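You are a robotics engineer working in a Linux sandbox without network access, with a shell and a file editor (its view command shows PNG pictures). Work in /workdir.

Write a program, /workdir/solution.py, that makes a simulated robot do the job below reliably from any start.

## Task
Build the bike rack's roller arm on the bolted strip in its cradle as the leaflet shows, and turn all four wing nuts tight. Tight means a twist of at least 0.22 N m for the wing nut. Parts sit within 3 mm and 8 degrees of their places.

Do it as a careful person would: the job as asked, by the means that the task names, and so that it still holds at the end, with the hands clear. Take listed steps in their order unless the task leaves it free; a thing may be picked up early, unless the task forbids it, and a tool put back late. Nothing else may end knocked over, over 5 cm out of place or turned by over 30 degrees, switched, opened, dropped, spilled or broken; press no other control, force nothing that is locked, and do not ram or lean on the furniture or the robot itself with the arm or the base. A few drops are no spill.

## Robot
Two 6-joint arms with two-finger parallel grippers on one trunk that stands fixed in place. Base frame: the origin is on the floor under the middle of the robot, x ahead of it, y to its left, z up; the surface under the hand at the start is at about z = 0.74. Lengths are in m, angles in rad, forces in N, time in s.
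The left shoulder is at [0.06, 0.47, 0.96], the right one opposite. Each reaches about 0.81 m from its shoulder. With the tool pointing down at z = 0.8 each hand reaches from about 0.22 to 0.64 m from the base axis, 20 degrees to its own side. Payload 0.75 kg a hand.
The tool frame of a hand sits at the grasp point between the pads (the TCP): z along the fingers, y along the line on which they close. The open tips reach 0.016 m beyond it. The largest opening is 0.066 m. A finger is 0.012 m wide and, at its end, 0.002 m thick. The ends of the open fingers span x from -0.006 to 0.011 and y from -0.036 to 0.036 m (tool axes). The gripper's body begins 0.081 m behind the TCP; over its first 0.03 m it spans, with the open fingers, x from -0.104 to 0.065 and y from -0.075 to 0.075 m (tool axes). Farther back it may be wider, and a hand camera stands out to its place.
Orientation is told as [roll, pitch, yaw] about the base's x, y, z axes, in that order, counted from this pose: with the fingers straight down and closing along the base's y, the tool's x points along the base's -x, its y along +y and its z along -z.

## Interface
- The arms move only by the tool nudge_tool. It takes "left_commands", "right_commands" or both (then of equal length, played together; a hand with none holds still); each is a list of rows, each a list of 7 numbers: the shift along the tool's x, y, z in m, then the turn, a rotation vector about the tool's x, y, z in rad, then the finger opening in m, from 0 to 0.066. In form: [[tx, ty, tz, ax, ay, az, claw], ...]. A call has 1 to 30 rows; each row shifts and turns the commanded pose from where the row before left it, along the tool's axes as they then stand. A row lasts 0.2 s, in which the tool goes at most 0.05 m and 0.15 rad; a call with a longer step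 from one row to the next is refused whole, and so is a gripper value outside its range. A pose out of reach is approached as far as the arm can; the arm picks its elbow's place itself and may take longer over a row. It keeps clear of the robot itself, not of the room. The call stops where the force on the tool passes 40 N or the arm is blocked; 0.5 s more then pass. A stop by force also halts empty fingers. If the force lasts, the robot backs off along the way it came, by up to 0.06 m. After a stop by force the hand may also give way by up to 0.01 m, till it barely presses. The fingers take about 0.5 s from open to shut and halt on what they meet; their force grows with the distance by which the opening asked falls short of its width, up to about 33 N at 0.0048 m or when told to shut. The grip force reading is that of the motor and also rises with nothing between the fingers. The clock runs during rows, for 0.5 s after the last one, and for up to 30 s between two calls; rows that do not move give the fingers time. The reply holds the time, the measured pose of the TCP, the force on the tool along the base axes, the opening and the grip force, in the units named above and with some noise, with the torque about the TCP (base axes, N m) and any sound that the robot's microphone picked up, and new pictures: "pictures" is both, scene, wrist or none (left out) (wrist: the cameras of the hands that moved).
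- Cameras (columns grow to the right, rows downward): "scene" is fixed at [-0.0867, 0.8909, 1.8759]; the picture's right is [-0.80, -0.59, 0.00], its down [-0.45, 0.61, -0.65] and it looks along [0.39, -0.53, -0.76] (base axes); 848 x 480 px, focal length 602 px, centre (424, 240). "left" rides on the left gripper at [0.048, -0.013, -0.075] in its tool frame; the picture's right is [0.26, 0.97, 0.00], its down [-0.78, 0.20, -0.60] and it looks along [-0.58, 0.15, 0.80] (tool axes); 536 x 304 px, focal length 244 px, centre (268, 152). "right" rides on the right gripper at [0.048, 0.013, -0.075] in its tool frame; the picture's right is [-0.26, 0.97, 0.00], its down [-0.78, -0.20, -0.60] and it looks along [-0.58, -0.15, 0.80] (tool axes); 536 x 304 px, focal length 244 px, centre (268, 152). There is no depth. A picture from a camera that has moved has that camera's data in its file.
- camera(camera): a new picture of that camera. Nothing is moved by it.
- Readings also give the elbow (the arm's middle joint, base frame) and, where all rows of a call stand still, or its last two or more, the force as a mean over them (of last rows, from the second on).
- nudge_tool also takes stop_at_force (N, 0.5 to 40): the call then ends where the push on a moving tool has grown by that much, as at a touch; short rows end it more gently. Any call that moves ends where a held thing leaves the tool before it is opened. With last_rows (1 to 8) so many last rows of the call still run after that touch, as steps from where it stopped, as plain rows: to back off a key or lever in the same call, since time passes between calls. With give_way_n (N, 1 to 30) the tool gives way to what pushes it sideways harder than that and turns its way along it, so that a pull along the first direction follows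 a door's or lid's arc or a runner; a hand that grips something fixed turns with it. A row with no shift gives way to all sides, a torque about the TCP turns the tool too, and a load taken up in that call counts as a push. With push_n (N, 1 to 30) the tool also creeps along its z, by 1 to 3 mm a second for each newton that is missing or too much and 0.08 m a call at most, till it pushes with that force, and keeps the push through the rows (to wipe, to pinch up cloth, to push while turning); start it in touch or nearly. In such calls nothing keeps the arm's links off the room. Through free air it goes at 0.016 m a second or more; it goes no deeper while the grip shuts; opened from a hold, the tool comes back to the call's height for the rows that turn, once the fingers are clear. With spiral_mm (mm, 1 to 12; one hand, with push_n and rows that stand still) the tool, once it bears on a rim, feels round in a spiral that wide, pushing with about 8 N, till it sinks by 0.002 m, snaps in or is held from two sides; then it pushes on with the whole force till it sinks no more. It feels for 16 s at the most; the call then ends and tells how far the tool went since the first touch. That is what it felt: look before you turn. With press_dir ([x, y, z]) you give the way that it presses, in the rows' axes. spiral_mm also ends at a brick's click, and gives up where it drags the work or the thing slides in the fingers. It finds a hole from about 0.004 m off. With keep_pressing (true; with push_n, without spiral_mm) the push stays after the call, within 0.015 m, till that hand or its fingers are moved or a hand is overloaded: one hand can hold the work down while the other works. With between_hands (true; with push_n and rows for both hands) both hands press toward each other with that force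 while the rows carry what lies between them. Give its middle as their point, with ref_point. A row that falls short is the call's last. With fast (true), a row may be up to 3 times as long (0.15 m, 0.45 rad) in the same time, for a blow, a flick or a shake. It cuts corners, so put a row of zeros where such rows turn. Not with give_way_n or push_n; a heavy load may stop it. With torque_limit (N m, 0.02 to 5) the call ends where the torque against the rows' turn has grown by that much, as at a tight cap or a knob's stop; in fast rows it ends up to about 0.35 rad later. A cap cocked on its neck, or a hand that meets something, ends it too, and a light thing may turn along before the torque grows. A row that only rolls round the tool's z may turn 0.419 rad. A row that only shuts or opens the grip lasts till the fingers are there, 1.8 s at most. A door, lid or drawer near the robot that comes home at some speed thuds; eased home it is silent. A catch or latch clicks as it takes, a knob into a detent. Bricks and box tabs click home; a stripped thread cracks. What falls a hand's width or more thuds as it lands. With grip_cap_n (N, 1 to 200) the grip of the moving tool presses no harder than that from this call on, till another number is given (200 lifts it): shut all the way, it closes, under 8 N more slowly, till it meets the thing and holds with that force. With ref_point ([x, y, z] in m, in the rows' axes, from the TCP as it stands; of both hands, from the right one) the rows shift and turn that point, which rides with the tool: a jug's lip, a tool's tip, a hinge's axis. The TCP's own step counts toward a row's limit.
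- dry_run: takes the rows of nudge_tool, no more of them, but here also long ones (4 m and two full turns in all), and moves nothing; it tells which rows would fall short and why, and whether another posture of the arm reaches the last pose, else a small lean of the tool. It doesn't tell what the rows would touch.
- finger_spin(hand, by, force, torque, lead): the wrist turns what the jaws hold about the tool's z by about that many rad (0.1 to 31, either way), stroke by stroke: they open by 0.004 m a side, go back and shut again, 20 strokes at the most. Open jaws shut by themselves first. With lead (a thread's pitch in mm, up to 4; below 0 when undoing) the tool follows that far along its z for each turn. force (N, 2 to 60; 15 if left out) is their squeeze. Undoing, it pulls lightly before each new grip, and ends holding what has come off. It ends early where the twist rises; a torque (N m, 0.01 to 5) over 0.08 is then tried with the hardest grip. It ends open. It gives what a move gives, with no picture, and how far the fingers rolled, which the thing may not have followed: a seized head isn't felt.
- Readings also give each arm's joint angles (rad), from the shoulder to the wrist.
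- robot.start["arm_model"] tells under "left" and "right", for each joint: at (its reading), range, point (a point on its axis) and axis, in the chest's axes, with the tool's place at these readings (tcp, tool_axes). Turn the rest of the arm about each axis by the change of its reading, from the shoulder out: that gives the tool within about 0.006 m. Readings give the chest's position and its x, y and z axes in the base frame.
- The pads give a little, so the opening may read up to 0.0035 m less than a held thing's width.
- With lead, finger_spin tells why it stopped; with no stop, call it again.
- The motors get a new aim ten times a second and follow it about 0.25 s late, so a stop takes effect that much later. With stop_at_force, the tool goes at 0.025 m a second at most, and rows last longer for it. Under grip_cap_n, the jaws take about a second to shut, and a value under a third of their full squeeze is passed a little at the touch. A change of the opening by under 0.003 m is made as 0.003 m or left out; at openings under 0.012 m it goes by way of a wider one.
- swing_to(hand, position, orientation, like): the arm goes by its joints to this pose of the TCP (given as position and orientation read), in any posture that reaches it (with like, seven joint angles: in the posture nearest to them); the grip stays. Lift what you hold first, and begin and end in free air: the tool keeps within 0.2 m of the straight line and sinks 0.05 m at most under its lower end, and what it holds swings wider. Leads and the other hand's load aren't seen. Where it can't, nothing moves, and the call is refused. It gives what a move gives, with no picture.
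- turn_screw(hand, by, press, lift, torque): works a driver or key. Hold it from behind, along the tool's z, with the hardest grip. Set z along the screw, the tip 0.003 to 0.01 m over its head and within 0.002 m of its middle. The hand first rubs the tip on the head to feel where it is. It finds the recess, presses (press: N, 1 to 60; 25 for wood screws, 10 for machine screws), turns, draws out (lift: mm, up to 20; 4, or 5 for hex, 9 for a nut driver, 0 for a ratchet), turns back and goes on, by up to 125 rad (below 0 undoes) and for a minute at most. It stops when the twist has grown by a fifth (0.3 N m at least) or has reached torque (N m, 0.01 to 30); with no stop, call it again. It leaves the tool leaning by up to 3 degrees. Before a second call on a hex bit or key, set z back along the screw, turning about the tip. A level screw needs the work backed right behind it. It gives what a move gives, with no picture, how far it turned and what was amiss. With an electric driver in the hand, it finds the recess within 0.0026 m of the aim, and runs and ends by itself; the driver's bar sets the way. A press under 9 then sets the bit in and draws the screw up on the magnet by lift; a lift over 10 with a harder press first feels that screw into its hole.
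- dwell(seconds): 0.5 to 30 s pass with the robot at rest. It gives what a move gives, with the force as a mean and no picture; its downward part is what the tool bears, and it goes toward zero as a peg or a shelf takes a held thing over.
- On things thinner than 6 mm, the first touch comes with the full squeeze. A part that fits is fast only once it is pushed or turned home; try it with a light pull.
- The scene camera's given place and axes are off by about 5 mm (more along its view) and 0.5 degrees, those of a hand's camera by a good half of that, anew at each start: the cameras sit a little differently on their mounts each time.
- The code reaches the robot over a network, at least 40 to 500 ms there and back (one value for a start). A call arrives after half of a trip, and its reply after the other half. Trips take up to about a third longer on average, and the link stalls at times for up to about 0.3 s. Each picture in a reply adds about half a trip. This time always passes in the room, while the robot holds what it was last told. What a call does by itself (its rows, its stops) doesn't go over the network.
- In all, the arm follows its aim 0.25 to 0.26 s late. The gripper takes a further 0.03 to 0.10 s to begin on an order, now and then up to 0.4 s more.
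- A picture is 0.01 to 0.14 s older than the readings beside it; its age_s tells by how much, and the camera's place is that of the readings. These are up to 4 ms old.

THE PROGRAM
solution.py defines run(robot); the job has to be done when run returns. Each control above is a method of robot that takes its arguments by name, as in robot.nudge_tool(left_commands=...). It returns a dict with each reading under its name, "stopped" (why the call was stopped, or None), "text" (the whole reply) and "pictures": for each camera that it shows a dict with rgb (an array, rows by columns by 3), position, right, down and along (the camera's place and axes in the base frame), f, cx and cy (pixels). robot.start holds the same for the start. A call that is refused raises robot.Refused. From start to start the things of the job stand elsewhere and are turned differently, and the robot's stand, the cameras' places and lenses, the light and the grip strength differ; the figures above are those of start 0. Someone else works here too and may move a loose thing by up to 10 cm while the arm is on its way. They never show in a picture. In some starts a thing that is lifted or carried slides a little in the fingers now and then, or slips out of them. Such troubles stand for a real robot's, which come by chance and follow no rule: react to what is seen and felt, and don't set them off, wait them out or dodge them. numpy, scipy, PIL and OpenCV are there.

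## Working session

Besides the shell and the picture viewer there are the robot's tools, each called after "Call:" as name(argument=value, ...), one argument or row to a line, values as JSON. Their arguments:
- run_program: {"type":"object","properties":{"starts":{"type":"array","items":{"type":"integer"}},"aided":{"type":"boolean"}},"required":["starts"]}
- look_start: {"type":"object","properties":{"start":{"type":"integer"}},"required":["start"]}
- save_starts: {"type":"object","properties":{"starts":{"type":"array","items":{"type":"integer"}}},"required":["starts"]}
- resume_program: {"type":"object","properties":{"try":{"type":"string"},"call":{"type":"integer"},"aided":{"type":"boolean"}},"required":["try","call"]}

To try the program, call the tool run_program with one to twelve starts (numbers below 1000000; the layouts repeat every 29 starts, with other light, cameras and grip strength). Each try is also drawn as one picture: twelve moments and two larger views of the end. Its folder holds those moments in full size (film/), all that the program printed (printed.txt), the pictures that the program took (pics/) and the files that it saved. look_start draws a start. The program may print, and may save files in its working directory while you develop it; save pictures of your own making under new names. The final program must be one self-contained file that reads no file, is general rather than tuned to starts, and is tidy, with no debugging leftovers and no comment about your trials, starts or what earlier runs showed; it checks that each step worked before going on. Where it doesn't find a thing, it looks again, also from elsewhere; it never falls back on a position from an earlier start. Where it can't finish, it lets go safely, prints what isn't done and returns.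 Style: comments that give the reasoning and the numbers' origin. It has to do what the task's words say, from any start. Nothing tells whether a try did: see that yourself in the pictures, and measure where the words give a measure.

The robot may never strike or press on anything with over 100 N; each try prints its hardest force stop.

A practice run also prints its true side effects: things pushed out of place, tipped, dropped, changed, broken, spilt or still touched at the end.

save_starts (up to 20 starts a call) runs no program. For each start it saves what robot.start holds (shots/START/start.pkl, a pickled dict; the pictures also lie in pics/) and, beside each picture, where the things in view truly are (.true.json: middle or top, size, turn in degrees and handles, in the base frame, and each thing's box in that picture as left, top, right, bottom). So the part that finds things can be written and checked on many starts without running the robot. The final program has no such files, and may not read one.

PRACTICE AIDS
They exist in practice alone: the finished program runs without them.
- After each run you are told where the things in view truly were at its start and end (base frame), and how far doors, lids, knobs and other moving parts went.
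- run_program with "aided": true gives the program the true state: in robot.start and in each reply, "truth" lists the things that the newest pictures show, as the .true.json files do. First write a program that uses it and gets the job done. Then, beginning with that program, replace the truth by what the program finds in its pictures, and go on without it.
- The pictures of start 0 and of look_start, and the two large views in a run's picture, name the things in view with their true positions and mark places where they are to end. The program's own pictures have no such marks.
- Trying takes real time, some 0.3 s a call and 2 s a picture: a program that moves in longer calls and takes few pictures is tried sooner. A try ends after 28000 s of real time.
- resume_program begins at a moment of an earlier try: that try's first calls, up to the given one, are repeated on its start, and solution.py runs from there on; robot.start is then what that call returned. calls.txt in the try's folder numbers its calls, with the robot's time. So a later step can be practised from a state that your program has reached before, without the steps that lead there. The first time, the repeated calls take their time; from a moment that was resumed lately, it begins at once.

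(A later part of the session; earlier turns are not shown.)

```bash
cd /workdir && cat src/11_work.py
```

```text
# ---------------------------------------------------------------- taking parts and setting them on bolts

SUPPLY = {WASHER: 4, ROLLER: 2, SHORT: 2, PULLEY: 1, LONG: 1, NUT: 4}
APPROACH = 0.045        # the last look at a part is from this far short of the grasp


def upright(pose):
    """The pose turned about its own place until its z is plumb, with the same end up."""
    return Pose(pose.p, axes(np.sign(pose.z[2] + 1e-9) * UP, pose.R[:, 1]) if abs(pose.R[2, 1]) < 0.9 else axes(UP, np.cross(UP, pose.R[:, 0])))


class Fitter:
    """The steps with single parts. Each one looks before it acts and checks afterward."""

    def __init__(self, world):
        self.world = world

    def make_way(self, arm):
        for other in self.world.arms:
            if other is not arm:
                self.world.park(other)

    def tour(self, arm, sights, distance):
        """Views of points, each with the hand's facing and tilt. Those that the arm can't take safely are left out."""
        world, views = self.world, []
        self.make_way(arm)
        for point, facing, tilt in sights:
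            pose = look_pose(arm, point, facing, distance, tilt, lowest=0.82)
            if pose and world.clearance(arm, pose[None], OPEN)[0] > 0.02:
                arm.opening = OPEN
                world.go(arm, pose)
                views.append(look(arm))
        return views

    def settle(self, part):
        """Takes out what a fit adds to a part that plainly stands or lies on the table or a board."""
        pose = part.pose
        if abs(pose.z[2]) > 0.99:
            pose = upright(pose)
        elif abs(pose.z[2]) < 0.1:
            pose = Pose(pose.p, axes(pose.z * [1, 1, 0], pose.R[:, 1]))
        skin = pose.out(part.kind.skin)
        under = (skin[:, 2] - self.world.floor(skin)).min()
        part.pose = pose.shifted(-under * UP) if under < 0.0025 else pose
        return part

    def find(self, kind, views, middle, reach):
        """Adds the parts of a kind that these views show and that aren't known yet."""
        world = self.world
        if views:
            world.bench.adjust(views, (4, 2), (CRADLE, LEFT_BOARD, RIGHT_BOARD), arms=False, moved=())
            wanted = dict.fromkeys(SUPPLY, 0) | {kind: self.missing(kind)}
            world.loose += map(self.settle, Search(world, views).parts(wanted, middle, reach, world.loose))

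    def missing(self, kind):
        return SUPPLY[kind] - sum(part.kind is kind for part in self.world.loose + sum(self.world.stacks, []))

    def seek_near(self, kind, point):
        """Looks round a place where a part was last seen."""
        arm = min(self.world.arms, key=lambda arm: norm(arm.shoulder - point))
        sights = [(np.r_[point[:2] + (x, y), 0.755], facing, 0) for x, y, facing in
                  ((-0.07, 0, 0), (0.05, 0, 0), (0, 0.05, -1.2 * arm.sign), (0, -0.05, 0.9 * arm.sign))]
        self.find(kind, self.tour(arm, sights, 0.25), point, (0.15, 0.15))

    def seek_everywhere(self, kind, round_number=1):
        """Looks all over the table; each round does so with the hand turned otherwise."""
        middle = self.world.cradle.pose.p
        for arm in self.world.arms:
            if self.missing(kind):
                sights = [(middle + (x, arm.sign * y, 0.755), -0.6 * arm.sign * ((k + round_number) % 3), 0) for k, y in enumerate((0.56, 0.44, 0.32, 0.2, 0.06))
                          for x in (-0.17, -0.06, 0.06, 0.17)[::1 - 2 * (k % 2)]]
                self.find(kind, self.tour(arm, sights, 0.25), middle + (0, 0.33 * arm.sign, 0), (0.27, 0.36))

    def recognise(self, part, view):
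        """Fits a loose part to a close view. Tells whether it is there."""
        kind, search = part.kind, Search(self.world, [view])
        others = [other for other in self.world.loose if other is not part and norm(other.pose.p - part.pose.p) < 0.1]
        unsure = [slide(0.003), slide(0.0007, [UP]), twist(0.12), twist(0.06, np.eye(3)[:2])]
        fits = [Fit(part, [view], unsure, others)]
        if kind is NUT or search.judge(kind, fits[0], [view]) < 0.5:        # it may lie otherwise than was thought
            rival = Search(self.world, [view] + part.views).part_at(kind, part.pose.p, others)
            fits += [Fit(rival, [view], unsure, others)] if rival else []
        # Steel mirrors the table at some angles; from this close, a good outline is proof enough.
        scores = [max(search.judge(kind, fit, [view]), fit.share - 0.2) - 0.03 * k for k, fit in enumerate(fits)]
        dbg("recognise", kind.name, scores=scores, shares=[fit.share for fit in fits], was=part.pose, now=[fit.pose for fit in fits])
        if max(scores) > 0.3:
            part.pose, part.views = fits[np.argmax(scores)].pose, [view] + part.views[:3]
            self.settle(part)
        return max(scores) > 0.3

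    def check(self, part, view):
        """Whether a loose part is still there; if not, it is sought nearby."""
        if self.recognise(part, view):
            return True
        self.world.loose.remove(part)
        self.seek_near(part.kind, part.pose.p)
        return False

    def take(self, move):
        """Picks a part up. Tells False if it turned out to lie otherwise, so that a new plan is needed."""
        world, part, arm, hands = self.world, move.part, move.arm, Hands(move.arm)
        planned, opening = part.pose @ move.grasp, opening_for(move.width)
        approach = backed(planned, APPROACH)
        self.make_way(arm)
        hands.grip(OPEN if world.clearance(arm, approach[None], OPEN)[0] > 0.008 else opening)
        world.go(arm, approach)
        if not self.check(part, look(arm)):
            return False
        tool = world.on_floor(part.pose @ move.grasp, opening)[0]
        if norm(tool.p - planned.p) > 0.005 or norm(turn_vector(tool.R @ planned.R.T)) > 0.2:
            part.failures += 0.1
            return False
        part.failures += 1
        hands.grip(opening)
        hands.creep([tool], tool.z)
        if world.on_floor(tool.shifted(-0.0015 * UP), opening)[1] > 0:      # the arm's height is unsure by that much, so feel for the table
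            hands.press(0.003, [tool])
        off = tool.into(arm.pose.p)
        dbg("at grasp", off=off, tool=tool)
        if norm(off) > 0.005:
            hands.line([approach])
            raise Trouble(f"the fingers met something on their way to a {part.kind.name}")
        hands.grip(0)
        dbg("closed", width=arm.width, expected=move.width)
        # The pads give by up to 3.5 mm; an eight-sided part is 3 mm wider over its corners.
        if not -0.0075 < arm.width - move.width < 0.004 or arm.width < EMPTY:
            hands.grip(opening)
            hands.line([approach])
            raise Trouble(f"the fingers closed to {arm.width:.4f} m on a {part.kind.name}")
        world.loose.remove(part)
        held = arm.pose.inv() @ part.pose
        arm.held = Part(part.kind, Pose(held.p * [1, 0, 1] + move.grasp.inv().p * [0, 1, 0], move.grasp.R.T))
        arm.held.failures, arm.held.stops = part.failures - 1, part.stops
        hands.shift(0.012 * UP, 0.006)
        hands.shift(0.03 * UP)
        return True

    def fit_held(self, arm, view, size=1.0):
        """Finds how the part sits in the fingers, and tells whether it shows there. They centre it and square it
        to their faces; it may slide and swivel between them."""
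        held, tool = arm.held, view.tool
        body, (x, y, z) = Body(held.shape, tool @ held.pose), tool.R.T
        unsure = [slide(0.003 * size, [x, z]), slide(0.0004, [y]), twist(0.13 * size, [y]), twist(0.03, [x, z])]
        if held.kind in STRIP_ENDS.values():      # both hands keep it level, but it may roll between the fingers
            x, y, z = body.pose.R.T
            unsure = [slide(0.003 * size, [y, z]), slide(0.0015 * size, [x]), twist(0.1 * size, [y]), twist(0.015, [x, z])]
        if held.kind.sides < 12:
            unsure.append(twist(0.15 * size, [body.pose.z]))
        fit = Fit(body, [view], unsure)
        dbg("held", held.kind.name, share=fit.share, count=fit.count, was=held.pose, now=tool.inv() @ fit.pose)
        if fit.share > 0.35:
            held.pose = tool.inv() @ fit.pose
        return fit.share > 0.35 or (size < 2.5 and self.fit_held(arm, view, 2.5))

    def see_held(self, arm, size=1.0):
        view = look(arm)
        if not self.fit_held(arm, view, size):
            raise Trouble(f"the {arm.held.kind.name} does not sit in the fingers as it should")
        return view

    def fit_bolt(self, index, view, guess, size):
        """The pose of a bolt's top as this view shows it."""
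        world, arm = self.world, view.arm
        others = sum(world.stacks, []) + ([Body(arm.held.shape, view.tool @ arm.held.pose)] if arm.held else [])
        for size in (size, 0.006):
            unsure = [slide(size), slide(0.6 * min(size, 0.003), [UP]), twist(3 * size, np.eye(3))]
            fit = Fit(Body(BOLT_SITES[world.strip_on][index], guess), [view], unsure, others)
            dbg("bolt", index, share=fit.share, count=fit.count, was=guess, now=fit.pose)
            if fit.share > 0.35:
                return fit.pose
        raise Trouble("a bolt is not to be seen where it was")

    def bolt_in_sight(self, arm, tool, index):
        """How well the upper end of a bolt shows from a tool pose, past the fingers and what they hold."""
        world = self.world
        carried = [world.top_strip] * (arm.held.kind in STRIP_ENDS.values())
        if arm.room(tool) < -0.03 or world.clearance(arm, tool[None], arm.width, arm.held, carried)[0] < 0.005:
            return -NO_WAY
        camera = tool @ arm.true_mount()
        points = (world.bolt(index).p - np.linspace(0, 0.02, 5)[:, None, None] * UP + 0.005 * CORNERS[::2] * [1, 1, 0]).reshape(-1, 3)
        local = camera.into(points)
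        seen = (np.abs(local[:, :2]) < local[:, 2:] * [1.0, 0.58]).all(1)
        for body in (Body(arm.held.shape, tool @ arm.held.pose), Body(fingers_shape(round(arm.width, 3)), tool)):
            seen &= ~body.hides(camera.p, points)
        return seen.mean() - norm(local[0])

    def thread(self, hands, indices, tool_axes):
        """Brings the hole under each hand over its bolt and presses it on. Gives the bolts' poses as the hands see them,
        and how far the part has gone on."""
        world, arms = self.world, hands.arms
        bolts = [world.bolt(index) for index in indices]
        # As it begins to sink, the arm drifts ahead by a millimetre or so. The aim allows for that, and more after a miss.
        leads = np.tile([-0.0006, 0, 0], (len(arms), 1))

        def over(height, shifts=0 * leads):
            """The tools' poses with the part upright, its underside this high over the bolt's tip."""
            return [upright(Pose(bolt.p + shift + (BOLT_TIP - BOLT_TOP + height + arm.held.kind.length / 2) * UP, turned @ arm.held.pose.R))
                    @ arm.held.pose.inv() for arm, bolt, turned, shift in zip(arms, bolts, tool_axes, shifts)]

        def sight(held_size, bolt_size):
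            for k, arm in enumerate(arms):
                bolts[k] = self.fit_bolt(indices[k], self.see_held(arm, held_size), bolts[k], bolt_size)

        def measure():
            """How far the part's underside is below the tips (0 if it is beside one or askew), and each hole's offset."""
            for arm in arms:
                self.see_held(arm)
            holes = [arm.pose @ arm.held.pose for arm in arms]
            offs = np.array([hole.p - bolt.p for hole, bolt in zip(holes, bolts)])
            square = norm(offs[:, :2]).max() < 0.005 and max(angle_between(hole.z, UP) for hole in holes) < 0.25
            depth = BOLT_TIP - BOLT_TOP + arms[0].held.kind.length / 2 - offs[:, 2].max()
            dbg("pressed", arms[0].held.kind.name, depth=depth, off=offs, tilt=[angle_between(hole.z, UP) for hole in holes])
            return depth * square, offs * [1, 1, 0]

        for attempt in range(6):
            # Right over the bolt, the part hides its end, so the first look is from one side.
            sides = [far * heading(angle) for far in (0.03, 0.042) for angle in np.arange(12) * np.pi / 6]
            side = max(sides, key=lambda side: min(self.bolt_in_sight(arm, tool.shifted(side), index)
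                                                   for arm, tool, index in zip(arms, over(0.016), indices)) - 2 * norm(side))
            aside = [tool.shifted(side) for tool in over(0.018)]
            if len(arms) == 1:
                world.go(arms[0], aside[0])
            else:
                hands.line(aside, 0.015)
            sight(1.0, 0.002)
            hands.line(over(0.018), 0.012)
            hands.creep(over(0.008), -UP)
            sight(0.4, 0.0007)
            hands.creep(over(0.003), -UP)
            dbg("before", off=[(arm.pose @ arm.held.pose).p - bolt.p for arm, bolt in zip(arms, bolts)])
            hands.press(0.015, over(0.003, leads))
            depth, offs = measure()
            # A part that misses stops within 2 mm of the tip's height; a nut that fits, 7 mm under it.
            # In between, the hole's rim is on the tip's flank, and a further push takes it on.
            if 0.002 < depth < 0.0055:
                hands.press(0.006, [pose.shifted(-0.5 * off) for pose, off in zip(hands.poses, offs)])
                depth, offs = measure()
            if depth > 0.005:
                return bolts, depth
            leads = np.clip(leads - 0.2 * offs, -0.002, 0.002)
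            hands.shift(0.028 * UP, 0.008)
        raise Trouble(f"the {arms[0].held.kind.name} does not go onto its bolt")

    def set_on(self, arm, index):
        """Threads the held part on a bolt, lowers it and lets go."""
        world, held, hands, kind = self.world, arm.held, Hands(arm), arm.held.kind
        ends = [held.pose] + [held.pose @ Pose(R=about(0, np.pi))] * (kind is not NUT)
        settings = [Planner(world, kind, index).setting(arm, end.inv()) for end in ends]
        end = np.argmin([setting[0] for setting in settings])
        cost, tool_axes, lowest = settings[end]
        if cost == NO_WAY:
            raise Trouble(f"the {kind.name} sits in the fingers so that it can't be set on its bolt")
        held.pose = ends[end]
        (bolt,), depth = self.thread(hands, [index], [tool_axes])
        if BOLT_TIP - depth > lowest + 0.003 and kind is not NUT:
            short = hands.lower(BOLT_TIP - depth - lowest - 0.001)
            dbg("lowered", off=short)
        turned = arm.pose.R @ held.pose.R
        hands.grip(opening_for(kind.width))
        arm.held = None
        self.rise(arm, bolt.p[2] + 0.018)
        hands.grip(OPEN)
        if not self.is_seated(kind, index, look(arm), bolt, [turned]) and not self.seek_on_bolt(kind, index):
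            raise Trouble(f"the {kind.name} is not to be seen on its bolt")

    def rise(self, arm, height):
        """Straight up, until the fingertips are at this height."""
        rise = height - arm.pose.out(hand_points(arm, arm.width)[0])[:, 2].min()
        Hands(arm).shift(max(rise, 0.005) * UP, 0.015)

    def is_seated(self, kind, index, view, bolt, turns):
        """Whether a view shows such a part, turned in one of these ways, as the next one on a bolt. If so, it is noted."""
        world = self.world
        place = bolt.p + (world.seat(index, kind) + kind.length / 2 - BOLT_TOP) * UP
        # A nut sits loosely on the thread's start until it is turned, and may lean.
        unsure = [slide(0.001), slide(0.002, [UP]), twist(0.15), twist(0.1 if kind is NUT else 0.02, np.eye(3)[:2])]
        fits = [Fit(Part(kind, upright(Pose(place, turned))), [view], unsure, world.stacks[index] + [world.bolted]) for turned in turns]
        fit = max(fits, key=lambda fit: fit.share)
        dbg("seat", kind.name, share=fit.share, count=fit.count, was=Pose(place, fit.pose.R), now=fit.pose)
        seated = fit.share > 0.4 and abs(fit.pose.p[2] - place[2]) < 0.004
        if seated:
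            world.stacks[index].append(Part(kind, Pose(place, fit.pose.R)))
        return seated

    def seek_on_bolt(self, kind, index):
        """Looks from other sides whether such a part is the next one on a bolt."""
        bolt = self.world.bolt(index)
        arm = min(self.world.arms, key=lambda arm: norm(arm.shoulder - bolt.p))
        point = np.r_[bolt.p[:2], self.world.seat(index, kind) + kind.length / 2]
        turns = about(2, np.arange(0, 2 * np.pi / kind.sides, 0.3))
        views = self.tour(arm, [(point, facing * arm.sign, 0.15) for facing in (0, -1.2)], 0.17)
        return any(self.is_seated(kind, index, view, self.fit_bolt(index, view, bolt, 0.002), turns) for view in views)

    def put_down(self, arm, stop):
        """Lays the held part on the table, and looks how it has come to lie."""
        world, held, hands = self.world, arm.held, Hands(arm)
        kind, opening = held.kind, opening_for(arm.width + 0.002)
        tool = stop @ held.pose.inv()
        world.go(arm, tool.shifted(0.03 * UP))
        # A pinched nut may have swivelled beyond telling. No harm: the soft arm feels the table.
        self.fit_held(arm, look(arm))
        # The tool keeps its planned axes and sinks until the part or a fingertip is on the table.
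        tool = world.on_floor(resting(kind, stop.p * [1, 1, 0] + TABLE * UP, tool.R @ held.pose.R) @ held.pose.inv(), opening)[0]
        hands.creep([tool.shifted(0.004 * UP)], -UP)
        hands.press(0.005)
        pose = arm.pose @ held.pose
        hands.grip(opening)
        arm.held = None
        if kind is NUT and pose.z[2] > 0.72:
            pose = upright(Pose(pose.out([0, 0, -0.011]) + 0.011 * UP, pose.R))
        part = Part(kind, resting(kind, pose.p * [1, 1, 0] + TABLE * UP, pose.R))
        part.failures, part.stops = held.failures, held.stops + 1
        world.loose.append(part)
        hands.line([backed(arm.pose, APPROACH).shifted(0.005 * UP)], 0.015)
        hands.grip(OPEN)
        self.check(part, look(arm))

    def recover(self, arm, kind, index):
        """After trouble, empties the hand and finds out where the part is now."""
        world, held, hands = self.world, arm.held, Hands(arm)
        if held and arm.width > EMPTY and arm.opening == 0:
            self.rise(arm, max(arm.pose.p[2], TABLE + 0.04))
            stop = any_stop(world, arm, kind, held.pose.inv())
            if stop is None:
                raise Trouble(f"there is no free place for the {kind.name}")
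            held.failures += 0.5
            self.put_down(arm, stop)
            return
        arm.held, last = None, arm.pose.p
        if arm.opening == 0:
            hands.grip(0.012)
        self.rise(arm, arm.pose.p[2] + 0.01)
        if self.missing(kind) and not (norm((last - world.bolt(index).p)[:2]) < 0.03 and self.seek_on_bolt(kind, index)):
            self.seek_near(kind, last)

    def bring(self, kind, index):
        """Gets a part of this kind onto a bolt."""
        world, count, arm = self.world, len(self.world.stacks[index]), None
        searches = 0
        for attempt in range(20):
            try:
                if arm:
                    self.recover(arm, kind, index)
                if len(world.stacks[index]) > count:
                    return
                arm, move = None, Planner(world, kind, index).plan([part for part in world.loose if part.kind is kind])
                if move.part is None:
                    searches += 1
                    if searches > 3:
                        break
                    world.loose = [part for part in world.loose if part.kind is not kind]
                    self.seek_everywhere(kind, searches)
                    continue
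                dbg("move", kind.name, index, move.arm.side, cost=move.cost, at=move.part.pose, stop=move.stop, tool=move.part.pose @ move.grasp)
                arm = move.arm
                if self.take(move):
                    if move.stop:
                        self.put_down(arm, move.stop)
                    else:
                        self.set_on(arm, index)
                        return
                arm = None
            except Trouble as trouble:
                print(f"Trying again: {trouble}.")
                dbg("trouble", str(trouble))
        raise Trouble(f"no {kind.name} could be brought onto bolt {index + 1}")
```

```bash
cd /workdir && cat src/12_strip.py src/13_nuts.py src/14_run.py exp/log.py exp/common.py exp/full.py
```

```text
# ---------------------------------------------------------------- the top strip

STRIP_OPENING = STRIP[0] + 0.018


def strip_end(strip, index):
    return strip @ Pose((0, BOLT_Y[index], 0))


def strip_grasp(world, arm, index, places, limit):
    """The best hold on one end of the top strip at all these places, and on the bolts: its cost, and the tool's pose in that
    end's axes. The fingers close across the width, near the hole. They may lean along the strip; leaning across it,
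    they hold it by two edges, which friction allows."""
    inward, along, across, flip = (np.ravel(a) for a in np.meshgrid(
        (-0.014, 0.004, 0.024, 0.045, 0.07, 0.1), np.radians(np.arange(-50, 51, 10)), np.radians(np.arange(-15, 16, 5)), (-1, 1)))
    turned = about(1, across) @ about(0, along) @ about(2, flip * np.pi / 2) @ TOOL_DOWN
    grasps = Pose(np.outer(inward, (0, -arm.sign, 0)) - apply(turned, [PAD_X, 0, 0.008]), turned)
    lying = [strip_end(place, index) @ grasps for place in places]
    built = world.bolt(index).shifted((BUILT_TOP - STRIP[2] / 2 - BOLT_TOP) * UP) @ grasps
    # The camera should look steeply down at the hole, and have it well inside its picture.
    camera = grasps @ arm.mount
    hole = camera.inv().p
    cost = (np.maximum(reach_cost(arm, lying[0], 0.01), reach_cost(arm, lying[-1], 0.14)) + reach_cost(arm, built, 0.05)
            + 0.5 * along ** 2 + 12 * across ** 2 + 6 * np.abs(inward - 0.01) + np.where(arm.room(backed(lying[0], APPROACH)) > 0, 0, NO_WAY)
            + 3 * np.maximum(angle_between(camera.p, UP) - 0.5, 0) + 5 * np.maximum(np.abs(hole[:, 1] / hole[:, 2]) - 0.45, 0))
    best = (limit, None)
    for k in np.argsort(cost):
        if cost[k] >= best[0]:
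            break
        gap = 0.01
        for poses in (lying[-1][k].shifted(np.arange(0, 0.15, 0.02)[:, None] * UP), backed(lying[0][k], [0.02, APPROACH]),
                      lying[0][k].toward(lying[-1][k], np.linspace(0, 1, 6)), built[k].shifted(np.arange(0, 0.05, 0.02)[:, None] * UP)):
            if gap > 0.003:
                gap = min(gap, world.clearance(arm, poses, STRIP_OPENING, but=[world.top_strip]).min())
        if gap > 0.003 and cost[k] + 150 * (0.01 - gap) < best[0]:
            best = (cost[k] + 150 * (0.01 - gap), grasps[k])
    return best if best[1] else (NO_WAY, None)


def plan_strip(world):
    """For both hands in their order: the arm, its end and its grasp; and the place at which the second hand takes hold.
    Where the strip lies far out and to one side, the nearer hand first slides it over its rest toward the other."""
    here, best = world.top_strip.pose, (NO_WAY, None, None)
    first, second = sorted(zip(world.arms, STRIP_ENDS), key=lambda own: norm(own[0].shoulder - strip_end(here, own[1]).p))
    skin = STRIP_SHAPE.solids[0].skin(0.008)
    # The rest's blocks are 0.135 m from its middle and 0.044 m wide, so they still carry the strip after these moves.
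    places = [(0, here)] + [(0.5 + 3 * slide, here.shifted([-0.005, -first[0].sign * slide, 0]).turned(-share * turn_vector(here.R)[2] * UP))
                            for slide in (0, 0.03, 0.06, 0.09, 0.12) for share in (0, 1)]
    for cost, place in places:
        if place is here or min(body.gap(place.out(skin), 0.01).min() for body in world.bodies([world.top_strip, world.rest])) > 0.004:
            far, far_grasp = strip_grasp(world, *second, [place], best[0] - cost - 0.2)
            near, near_grasp = strip_grasp(world, *first, [here, place], best[0] - cost - far) if far_grasp else (NO_WAY, None)
            if near_grasp:
                best = (cost + far + near, [(*first, near_grasp), (*second, far_grasp)], place)
    if best[1] is None:
        raise Trouble("the hands can't reach both ends of the top strip")
    dbg("strip plan", cost=best[0], was=here, now=best[2], turned=[np.r_[1e3 * g.p[1], np.degrees(Rotation.from_matrix(g.R @ TOOL_DOWN).as_euler("zxy"))] for _, _, g in best[1]])
    return best[1:]


class StripFitter(Fitter):
    """The top strip goes over all four bolts at once, so it takes both hands."""

    def take_end(self, arm, index, grasp):
        """Closes a hand on its end of the top strip."""
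        world, hands = self.world, Hands(arm)
        end = Part(STRIP_ENDS[index], strip_end(world.top_strip.pose, index))
        hands.grip(OPEN)
        world.go(arm, backed(end.pose @ grasp, APPROACH))
        fit = Fit(end, [look(arm)], [slide(0.005), slide(0.001, [UP]), twist(0.015)], sum(world.stacks, []))
        dbg("strip end", share=fit.share, count=fit.count, was=end.pose, now=fit.pose)
        if fit.share < 0.4:
            raise Trouble("the top strip is not where it was")
        tool = fit.pose @ grasp
        hands.grip(STRIP_OPENING)
        hands.creep([tool], tool.z)
        hands.grip(0)
        dbg("closed", width=arm.width, off=tool.into(arm.pose.p))
        if not -0.005 < arm.width - STRIP[0] < 0.004:
            raise Trouble(f"the fingers closed to {arm.width:.4f} m on the top strip")
        arm.held = Part(end.kind, arm.pose.inv() @ fit.pose)

    def take_strip(self):
        world = self.world
        holds, place = plan_strip(world)
        for arm, index, grasp in holds:
            self.take_end(arm, index, grasp)
            if place is not world.top_strip.pose:
                Hands(arm).line([strip_end(place, index).shifted(0.002 * UP) @ grasp], 0.008)
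                world.top_strip.pose = place
        hands = Hands(*world.arms)
        hands.shift(0.02 * UP, 0.008)
        hands.shift((BOLT_TIP + STRIP[2] / 2 - place.p[2]) * UP, 0.015)

    def set_strip(self):
        world, hands = self.world, Hands(*self.world.arms)
        self.take_strip()
        bolts, depth = self.thread(hands, list(STRIP_ENDS), [world.bolted.pose.R @ arm.held.pose.R.T for arm in world.arms])
        short = hands.lower(BOLT_TIP - depth - BUILT_TOP + STRIP[2])
        dbg("lowered", off=short)
        hands.grip(STRIP_OPENING)
        for arm in world.arms:
            arm.held = None
        world.top_strip.pose = world.bolted.pose.shifted((BUILT_TOP - STRIP[2] / 2) * UP)
        world.strip_on = True
        for arm, index, bolt in zip(world.arms, STRIP_ENDS, bolts):
            self.rise(arm, BOLT_TIP + 0.02)
            Hands(arm).grip(OPEN)
            # The strip is down if the bolt stands out of it as far as it should.
            self.fit_bolt(index, look(arm), bolt, 0.002)


# ---------------------------------------------------------------- turning the wing nuts

# The fingers stand to both sides of the hub like a fork, and push the wings round with their edges. Nothing is
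# squeezed, so the hand may lean and be off the bolt's axis by some millimetres.
FORK = 0.027
SLACK = 0.9             # from its middle position, the fork turns this far before it meets the wings
PITCH = 0.00125
LIFT = 0.028            # this far back, the fingertips are clear of the wings
# The torque reading includes up to 0.1 N m of the wrist's friction, so this leaves about twice the 0.22 N m asked for.
TIGHT = 0.55
NUT_FOOT = np.array([0, 0, -NUT.length / 2])


def fork_axis(world, index):
    """The arm that reaches a nut with the least lean, and the direction of its fingers."""
    point = world.bolt(index).p + 0.02 * UP
    for lean in np.arange(0, 0.7, 0.02):
        for arm in sorted(world.arms, key=lambda arm: norm(arm.shoulder - point)):
            z = turn(lean * np.cross(unit((point - arm.shoulder) * [1, 1, 0]), UP)) @ -UP
            if joint_room((arm.motors_for(backed(Pose(point, axes(z, [0, 1, 0])), [0, LIFT]))) * [1, 1, 1, 1, 1, 0]).min() > 0.02:
                return arm, z
    raise Trouble("a bolt is out of reach")


def fork_pose(arm, nut, z):
    """The tool's pose astride a nut, with the wrist wound back as far as it goes."""
    # The lower fingertip stays 3 mm over the nut's foot, and the tool's axis meets the nut's half way up the wings.
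    tips = max(0.006, 0.003 + 0.018 * norm(z[:2]))
    place = nut.pose.out(NUT_FOOT) + 0.013 * UP + ((0.013 - tips) / -z[2] - 0.016) * z
    tools = Pose(place, axes(z, np.outer([1, -1], np.cross(z, nut.pose.R[:, 1]))))
    spin = arm.motors_for(tools)[:, 5]
    return tools[np.where(spin > JOINT_LOW[5], spin, np.inf).argmin()]


def spin_rows(arm, angle, step):
    count = int(abs(angle) / step) + 1
    return [[0, 0, 0, 0, 0, angle / count, arm.opening]] * count


class NutFitter(StripFitter):
    def see_nut(self, arm, index):
        """Looks how high the nut on a bolt sits and how it is turned."""
        world, view, nut = self.world, look(arm), self.world.stacks[index][-1]
        known = world.bolt(index)
        bolt = self.fit_bolt(index, view, known.shifted((nut.pose.p - known.p) * [1, 1, 0]), 0.002)
        place = bolt.p + (BUILT_TOP + nut.gap_under + NUT.length / 2 - BOLT_TOP) * UP
        unsure = [slide(0.0005), slide(0.001, [UP]), twist(0.2), twist(0.12 if nut.gap_under > 0.006 else 0.03, np.eye(3)[:2])]
        for yaws in ([0], np.arange(-4, 5) * np.pi / 9):
            fits = [Fit(Part(NUT, Pose(place, about(2, yaw) @ upright(nut.pose).R)), [view], unsure, [world.bolted]) for yaw in yaws]
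            fit = max(fits, key=lambda fit: fit.share)
            dbg("nut", index, share=fit.share, count=fit.count, was=Pose(place, nut.pose.R), now=fit.pose, height=nut.gap_under)
            if fit.share > 0.45:
                break
        if fit.share < 0.33:
            raise Trouble("the wing nut is not to be seen on its bolt")
        nut.pose, nut.gap_under = fit.pose, nut.gap_under + 0.6 * (fit.pose.p[2] - place[2])

    def astride(self, arm, z, index):
        """Sets the fork on a nut."""
        hands, nut = Hands(arm), self.world.stacks[index][-1]

        def wind_to(tool):
            angle = arm.motors_for(tool)[5] - arm.q[5]
            if abs(angle) > 0.3:
                arm.send(spin_rows(arm, angle, 0.4))

        above = backed(fork_pose(arm, nut, z), LIFT)
        if norm(above.p - arm.pose.p) < 0.008 and angle_between(z, arm.pose.z) < 0.1:
            wind_to(above)
        else:
            self.world.go(arm, above)
        self.see_nut(arm, index)
        tool = fork_pose(arm, nut, z)
        wind_to(tool)
        hands.line([backed(tool, 0.008)], 0.01)
        hands.line([tool], 0.004)
        dbg("astride", off=tool.into(arm.pose.p), spin=arm.q[5])

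    def stroke(self, arm, nut, step):
        """Turns the fork to the wrist's end, `step` rad to a row. Tells whether the nut held it up before."""
        start = arm.q[5]
        stopped = arm.send(spin_rows(arm, JOINT_HIGH[5] - start, step), may_stop=True, torque_limit=0.15)
        dbg("stroke", spin=[start, arm.q[5]], torque=arm.motor_torques()[5], stopped=(stopped or "")[:60])
        turned = max(arm.q[5] - start - SLACK, 0)
        nut.pose = nut.pose.turned(-turned * UP).shifted(-turned / (2 * np.pi) * PITCH * UP)
        nut.gap_under -= turned / (2 * np.pi) * PITCH
        return bool(stopped)

    def pull_tight(self, arm):
        """On a seated nut, each of these small steps adds about 0.12 N m. Tells whether the torque was reached."""
        for _ in range(min(16, int((JOINT_HIGH[5] + 0.16 - arm.q[5]) / 0.02))):
            arm.send(spin_rows(arm, 0.02, 0.4) + arm.still(2))
            dbg("pull", spin=100 * arm.q[5], torque=-arm.motor_torques()[5])
            if -arm.motor_torques()[5] > TIGHT:
                return True
        return False

    def tighten(self, index):
        """Runs the nut on a bolt down, half a turn to a stroke, and pulls it tight."""
        nut, (arm, z) = self.world.stacks[index][-1], fork_axis(self.world, index)
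        self.make_way(arm)
        Hands(arm).grip(FORK)
        for _ in range(30):
            self.astride(arm, z, index)
            # A stop takes effect 0.25 s late, so the last turns are slow: the torque then overshoots to about 0.6 N m.
            held_up = self.stroke(arm, nut, 0.4 if nut.gap_under > 0.0025 else 0.05)
            tight = held_up and nut.gap_under < 0.003 and self.pull_tight(arm)
            # A nut that binds high up is cocked on the thread, and is turned back a little.
            back = 2 * SLACK + 1 if held_up and nut.gap_under >= 0.003 else 0.6
            arm.send(spin_rows(arm, -min(back, arm.q[5] - JOINT_LOW[5]), 0.25))
            Hands(arm).line([backed(arm.pose, LIFT)], 0.012)
            if tight:
                self.see_nut(arm, index)
                if nut.gap_under < 0.003:
                    return
        raise Trouble("the wing nut does not run down")

    def fasten(self, index):
        """Sees to it that a bolt has its nut, and that this is tight."""
        world, stack = self.world, self.world.stacks[index]
        for attempt in range(4):
            if stack[-1].kind is not NUT:
                self.bring(NUT, index)
            try:
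                return self.tighten(index)
            except Trouble as trouble:
                print(f"Trying again: {trouble}.")
                dbg("trouble", str(trouble))
                arm = fork_axis(world, index)[0]
                self.rise(arm, BOLT_TIP + 0.03)
                # Only a nut that has not taken the thread yet can have fallen off.
                if stack[-1].gap_under > 0.005:
                    stack.pop()
                    if not self.seek_on_bolt(NUT, index):
                        self.seek_near(NUT, world.bolt(index).p)
        raise Trouble(f"the wing nut on bolt {index + 1} could not be tightened")


# ---------------------------------------------------------------- the job

def run(robot):
    arms = [Arm(robot, side) for side in ("left", "right")]
    world, views = survey(arms)
    fitter = NutFitter(world)
    world.loose = [fitter.settle(part) for part in Search(world, views).parts(SUPPLY, world.cradle.pose.p, (0.3, 0.63))]
    for kind, index in sum(STACKING, []):
        dbg("state", world, kind.name, index)
        fitter.bring(kind, index)
    dbg("state", world, "strip")
    fitter.set_strip()
    # Tightening one nut may draw the strip down from under another, so the first three are tried once more.
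    for index in (0, 3, 1, 2, 1, 3, 0):
        dbg("state", world, "nut", index)
        fitter.fasten(index)
    for arm in arms:
        world.park(arm)
    print("The roller arm is built and its four wing nuts are tight.")


import pickle, time, traceback, sys
np.set_printoptions(precision=4, suppress=True, linewidth=200)
LOG = []; DBG = []; STATES = []
def plain(v):
    if isinstance(v, Pose): return ('pose', v.p.copy(), v.R.copy())
    if isinstance(v, (list, tuple)): return [plain(x) for x in v]
    return v
def dbg(tag, *a, **k):
    if tag == 'state': return STATES.append((len(LOG) - 1, a[1:], state_of(a[0])))
    DBG.append((len(LOG) - 1, tag, plain(a), {n: plain(v) for n, v in k.items()}))
class Logged:
    def __init__(s, robot):
        s.r = robot; s.start = robot.start; s.Refused = robot.Refused; s.log = LOG; LOG.append(('start', {}, robot.start))
    def __getattr__(s, name):
        def call(**kw):
            r = getattr(s.r, name)(**kw); s.log.append((name, kw, r)); return r
        return call
    def dump(s):
        pickle.dump(s.log, open('log.pkl', 'wb')); pickle.dump((DBG, STATES), open('dbg.pkl', 'wb'))
_run = globals().get('run')
def run(robot):
    robot = Logged(robot)
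    try: main(robot)
    except Exception as e: print("EXC", repr(e)[:150], [(f.name, f.lineno) for f in traceback.extract_tb(e.__traceback__)][3:])
    finally: robot.dump()
_print = print
def print(*a):
    t = ' '.join(map(str, a)); _print(t.replace('Trying again: ', '').replace('a move was stopped: stopped in ', '')[:260 if t.startswith('EXC') else 70])
NAMED = {k.name: k for k in GRASPS}
def state_of(w):
    P = lambda p: (p.kind.name, p.pose.p, p.pose.R, p.failures)
    return dict(places=w.bench.places.copy(), bleed=w.bench.bleed.copy(), errors=[a.error.copy() for a in w.arms], loose=[P(p) for p in w.loose],
                stacks=[[P(p) for p in s] for s in w.stacks], top=(w.top_strip.pose.p, w.top_strip.pose.R), leaflet=(w.others[1].pose.p, w.others[1].pose.R),
                strip_on=w.strip_on, opening=[a.opening for a in w.arms], mounts=[(a.mount.p, a.mount.R) for a in w.arms],
                held=[P(a.held) if a.held and hasattr(a.held, 'kind') else None for a in w.arms])
def world_of(S, arms):
    def P(t):
        p = Part(NAMED[t[0]], Pose(t[1], t[2])); p.failures = t[3]; return p
    for a, e, o, m, h in zip(arms, S['errors'], S['opening'], S['mounts'], S['held']): a.error = e; a.opening = o; a.mount = Pose(*m); a.held = P(h) if h else None
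    B = Bench(arms); B.places = S['places']; B.bleed = S['bleed']; w = World(arms, B)
    w.loose = [P(t) for t in S['loose']]; w.stacks = [[P(t) for t in s] for s in S['stacks']]
    w.top_strip.pose = Pose(*S['top']); w.others.append(Body(LEAFLET_SHAPE, Pose(*S['leaflet']))); w.strip_on = S['strip_on']
    return w
def restore(robot, run, call):
    """call: index in that run's own log"""
    S = [s for c, _, s in pickle.load(open('/workdir/runs/%s/dbg.pkl' % run, 'rb'))[1] if c == call or call < 0][-1]
    st = pickle.load(open('/workdir/shots/%s/start.pkl' % run.split('_start')[1], 'rb'))
    now = robot.start; robot.start = st
    arms = [Arm(robot, s) for s in ('left', 'right')]; robot.start = now
    for a in arms: a.read(now)
    return world_of(S, arms)
def mm(v): return np.round(np.array(v) * 1e3, 1)
def main(robot): _run(robot)
```

```bash
cd /workdir; cat d.py off.py t40.py; ls runs | tail -20
```

```text
# d.py run [tags,] [from] [to]
import pickle,sys,glob,numpy as np
from scipy.spatial.transform import Rotation as Ro
np.set_printoptions(precision=1,suppress=True,linewidth=220)
d=sorted(glob.glob('/workdir/runs/%s*'%sys.argv[1]))[0]; D,S=pickle.load(open(d+'/dbg.pkl','rb'))
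tags=sys.argv[2].split(',') if len(sys.argv)>2 and sys.argv[2]!='all' else None
lo=int(sys.argv[3]) if len(sys.argv)>3 else 0; hi=int(sys.argv[4]) if len(sys.argv)>4 else 1e9
isp=lambda v:isinstance(v,(tuple,list)) and len(v)==3 and isinstance(v[0],str) and v[0]=='pose'
A=lambda v,f='%.1f':'['+' '.join(f%x for x in np.ravel(v))+']'
def f(n,v,k):
    if isp(v):
        if n=='now' and 'was' in k: w=k['was']; return A((v[1]-w[1])*1e3)+A(np.degrees(Ro.from_matrix(v[2]@w[2].T).as_rotvec()),'%.0f')
        return A(v[1],'%.3f')+'t%.0f'%np.degrees(np.arccos(np.clip(v[2][2,2],-1,1)))
    if isinstance(v,list): return ' '.join(f(n,x,k) for x in v)
    if v is None or isinstance(v,(str,bool)): return str(v)
    if n in('across','ahead','off','depth','gone','asked','width','expected','height'): return A(np.array(v)*1e3)
    return A(v,'%.2f') if np.ndim(v) else '%.2f'%v if isinstance(v,float) else str(v)
for c,t,a,k in D:
    if (tags is None or t in tags) and lo<=c<=hi: print(c,t,*[f('',x,{}) for x in a],*[n+'='+f(n,v,k) for n,v in k.items() if n!='was'])
if tags==['state']: print([(c,t) for c,t,_ in S])
# offline harness: rebuilds arms and views from a log
import pickle,glob,time
for f in sorted(glob.glob('/workdir/src/*.py')): exec(compile(open(f).read(),f,'exec'))
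from dev import tile
np.set_printoptions(precision=4,suppress=True,linewidth=190)
class Fake: pass
def replay(d):
    L=pickle.load(open(d+'/log.pkl','rb')); r=Fake(); r.start=L[0][2]
    arms=[Arm(r,s) for s in('left','right')]; V=[]; T={}
    for i,(n,kw,rep) in enumerate(L):
        if 'left_position' in rep:
            for a in arms: a.read(rep)
        for t in rep.get('truth',[]): T[(t['name'],tuple(t['centre']))]=t
        for a in arms:
            if i and a.side in rep.get('pictures',{}):
                v=View(a,rep['pictures'][a.side]); v.call=i; v.truth=rep.get('truth'); V.append(v)
    return L,arms,V,list(T.values())
def wire(im,v,P,col=(255,0,255),s=1,closed=True):
    if (v.camera.into(P)[:,2]<.01).any(): return
    cv2.polylines(im,[np.round(((v.project(P)+.5)*s-.5)*16).astype(np.int32)],closed,col,1,cv2.LINE_AA,4)
def dots(im,uv,col=(255,0,255),s=1):
    for u in uv: cv2.circle(im,tuple(np.round((u+.5)*s-.5).astype(int)),0,col,-1)
def load(d,state):
    """views of a resumed run, with the calibration of an earlier one"""
    S=pickle.load(open(state+'/state.pkl','rb')); L=pickle.load(open(d+'/log.pkl','rb'))
    r=Fake(); r.start=pickle.load(open('/workdir/shots/%d/start.pkl'%(int(state.split('_start')[1])),'rb'))
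    arms=[Arm(r,s) for s in('left','right')]; V=[]
    for a,e in zip(arms,S['errors']): a.error=e
    for i,(n,kw,rep) in enumerate(L):
        if 'left_position' in rep:
            for a in arms: a.read(rep)
        for a in arms:
            if i and a.side in rep.get('pictures',{}):
                v=View(a,rep['pictures'][a.side]); v.call=i; v.truth=rep.get('truth'); V.append(v)
    B=Bench(arms); B.places=S['places']; B.bleed=S['bleed']
    return arms,B,Pose(*S['G']),V
def show(v,bodies,at,half=40,s=4,cols=((255,0,255),(0,255,0),(0,255,255))):
    c=np.round(v.project(at)).astype(int); M=np.float32([[s,0,-(c[0]-half)*s+(s-1)/2],[0,s,-(c[1]-half)*s+(s-1)/2]])
    im=cv2.warpAffine(np.ascontiguousarray(v.rgb),M,(2*half*s,2*half*s),flags=cv2.INTER_CUBIC)
    for k,b in enumerate(bodies):
        uv=v.project(b.pose.out(b.shape.points[b.shape.contour(b.pose.into(v.camera.p))]))
        for u in uv[sample(v.free,uv)>.5]: cv2.circle(im,tuple(np.round(M@[*u,1]).astype(int)),1 if s>3 else 0,cols[k%len(cols)],-1)
    return np.ascontiguousarray(im[::-1,::-1])
def mm(v): return np.round(np.array(v)*1e3,1)
KINDS={'nylon washer':WASHER,'rack roller':ROLLER,'short spacer':SHORT,'long spacer':LONG,'rope pulley':PULLEY,'wing nut':NUT}
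def survey_dir(s): return glob.glob('/workdir/runs/01[789]_start%d'%s)[0]
def cal(s,pics=True):
    """calibrated survey of layout s: arms, bench, views, truth (centres in my frame)"""
    d=survey_dir(s); S=pickle.load(open(d+'/state.pkl','rb')); c='/workdir/cache/%d.pkl'%s
    import os
    if not os.path.exists(c):
        L,arms,V,T=replay(d); B=Bench(arms); B.places=S['places']; B.bleed=S['bleed']
        for a,e in zip(arms,S['errors']): a.error=e
        for v in V: v.update()
        B.adjust(V,(3,2),arms=False,moved=())
        for a in arms: a.robot=None; a.reply=None
        G=Pose(*S['G'])
        for t in T: t['true']=t['centre']; t['centre']=G.out(t['centre'])
        os.makedirs('/workdir/cache',exist_ok=True)
        pickle.dump(dict(T=T,views=[(v.arm.side,v.width,v.q,v.play,v.rgb,v.f,v.centre) for v in V],start={k:v for k,v in L[0][2].items()}),open(c,'wb'))
    C=pickle.load(open(c,'rb')); r=Fake(); r.start=C['start']; arms=[Arm(r,x) for x in('left','right')]
    for a,e in zip(arms,S['errors']): a.error=e; a.q=a.motors_for(Pose((0.27,0.47*a.sign,1.05),TOOL_DOWN))
    B=Bench(arms); B.places=S['places']; B.bleed=S['bleed']; V=[]
    for side,w,q,play,rgb,f,c in C['views'] if pics else ():
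        a=arms[side=='right']; cam=a.forward(q)@a.mount; a.width=w
        v=View(a,dict(position=cam.p,along=cam.z,down=cam.R[:,1],rgb=rgb,f=f,cx=c[0]+.5,cy=c[1]+.5)); v.play=play; v.update(); V.append(v)
    return arms,B,V,C['T']
exec(open('/workdir/exp/common.py').read().replace('def mm','def _mm'))
def dbg(*a,**k): pass
class Run:
    """a logged run: .at(call) sets the arms' readings; .view(call); .world(call)"""
    def __init__(s,name):
        s.d=sorted(glob.glob('/workdir/runs/%s*'%name))[0]; s.L=pickle.load(open(s.d+'/log.pkl','rb')); s.D,s.S=pickle.load(open(s.d+'/dbg.pkl','rb'))
        r=Fake(); r.start=s.L[0][2]
        if 'left' not in r.start.get('pictures',{}) or 'arm_model' not in r.start: r.start=pickle.load(open('/workdir/shots/%s/start.pkl'%s.d.split('_start')[1],'rb'))
        s.arms=[Arm(r,x) for x in('left','right')]
        if s.S: s.world(s.S[0][0])
    def world(s,call): s.W=world_of([st for c,_,st in s.S if c<=call][-1],s.arms); s.at(call); return s.W
    def at(s,c):
        for a in s.arms: a.read(s.L[c][2])
        return [a for a in s.arms if a.side+'_commands' in s.L[c][1]]
    def view(s,c,side=None):
        s.at(c); P=s.L[c][2]['pictures']; side=side or [k for k in P if k!='scene'][0]; v=View(s.arms[side=='right'],P[side]); v.truth=s.L[c][2].get('truth'); v.call=c; return v
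    def get(s,tag,lo=0,hi=1e9): return [(c,a,{n:unplain(v) for n,v in k.items()}) for c,t,a,k in s.D if t==tag and lo<=c<=hi]
    def trace(s,lo,hi,ref):
        for c in range(lo,hi+1):
            for a in s.at(c): print(c,a.side[0],mm(a.pose.p-ref),'F',a.force,'T',a.torque,'w',mm(a.width),len(s.L[c][1][a.side+'_commands']),s.L[c][2]['stopped'] or '')
def unplain(v):
    if isinstance(v,(tuple,list)) and len(v)==3 and isinstance(v[0],str) and v[0]=='pose': return Pose(v[1],v[2])
    return [unplain(x) for x in v] if isinstance(v,list) else v
from off import *
import sys
R=Run(sys.argv[1]); lo,hi,i=map(int,sys.argv[2:5]); W=R.world(lo); b=W.bolt(i).p
for c in range(lo,hi+1):
    r=R.L[c][2]
    if r.get('pictures'):
        T=[t for t in r['truth'] if t['name']=='wing nut' and norm((t['centre']-b)[:2])<.03]; S=[t for t in r['truth'] if t['name'] in('arm cradle','bolted strip')]
        n=R.get('nut',c,c)
        print(c,'TRUE',[(t['centre'],t['yaw'],t['tilt']) for t in T],[(t['centre'][:2],t['yaw'],t['tilt']) for t in S],[mm(k['height']) for _,_,k in n][:1])
    elif len(sys.argv)>5:
        for a in R.at(c): print(c,mm(a.pose.p-b),'lean %.0f'%np.degrees(lean_of(a.pose)),'spin %.2f'%a.q[5],'F',a.force,'T',a.motor_torques()[3:].round(2),'w',mm(a.width),a.squeeze,r['stopped'] and 'stop' or '')
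018_start18
018_start19
019_start20
019_start21
019_start22
019_start23
019_start24
019_start25
019_start26
019_start27
019_start28
020_start1
021_start1
021_start17
021_start5
022_start1
023_start1
024_start2
024_start3
024_start4
```

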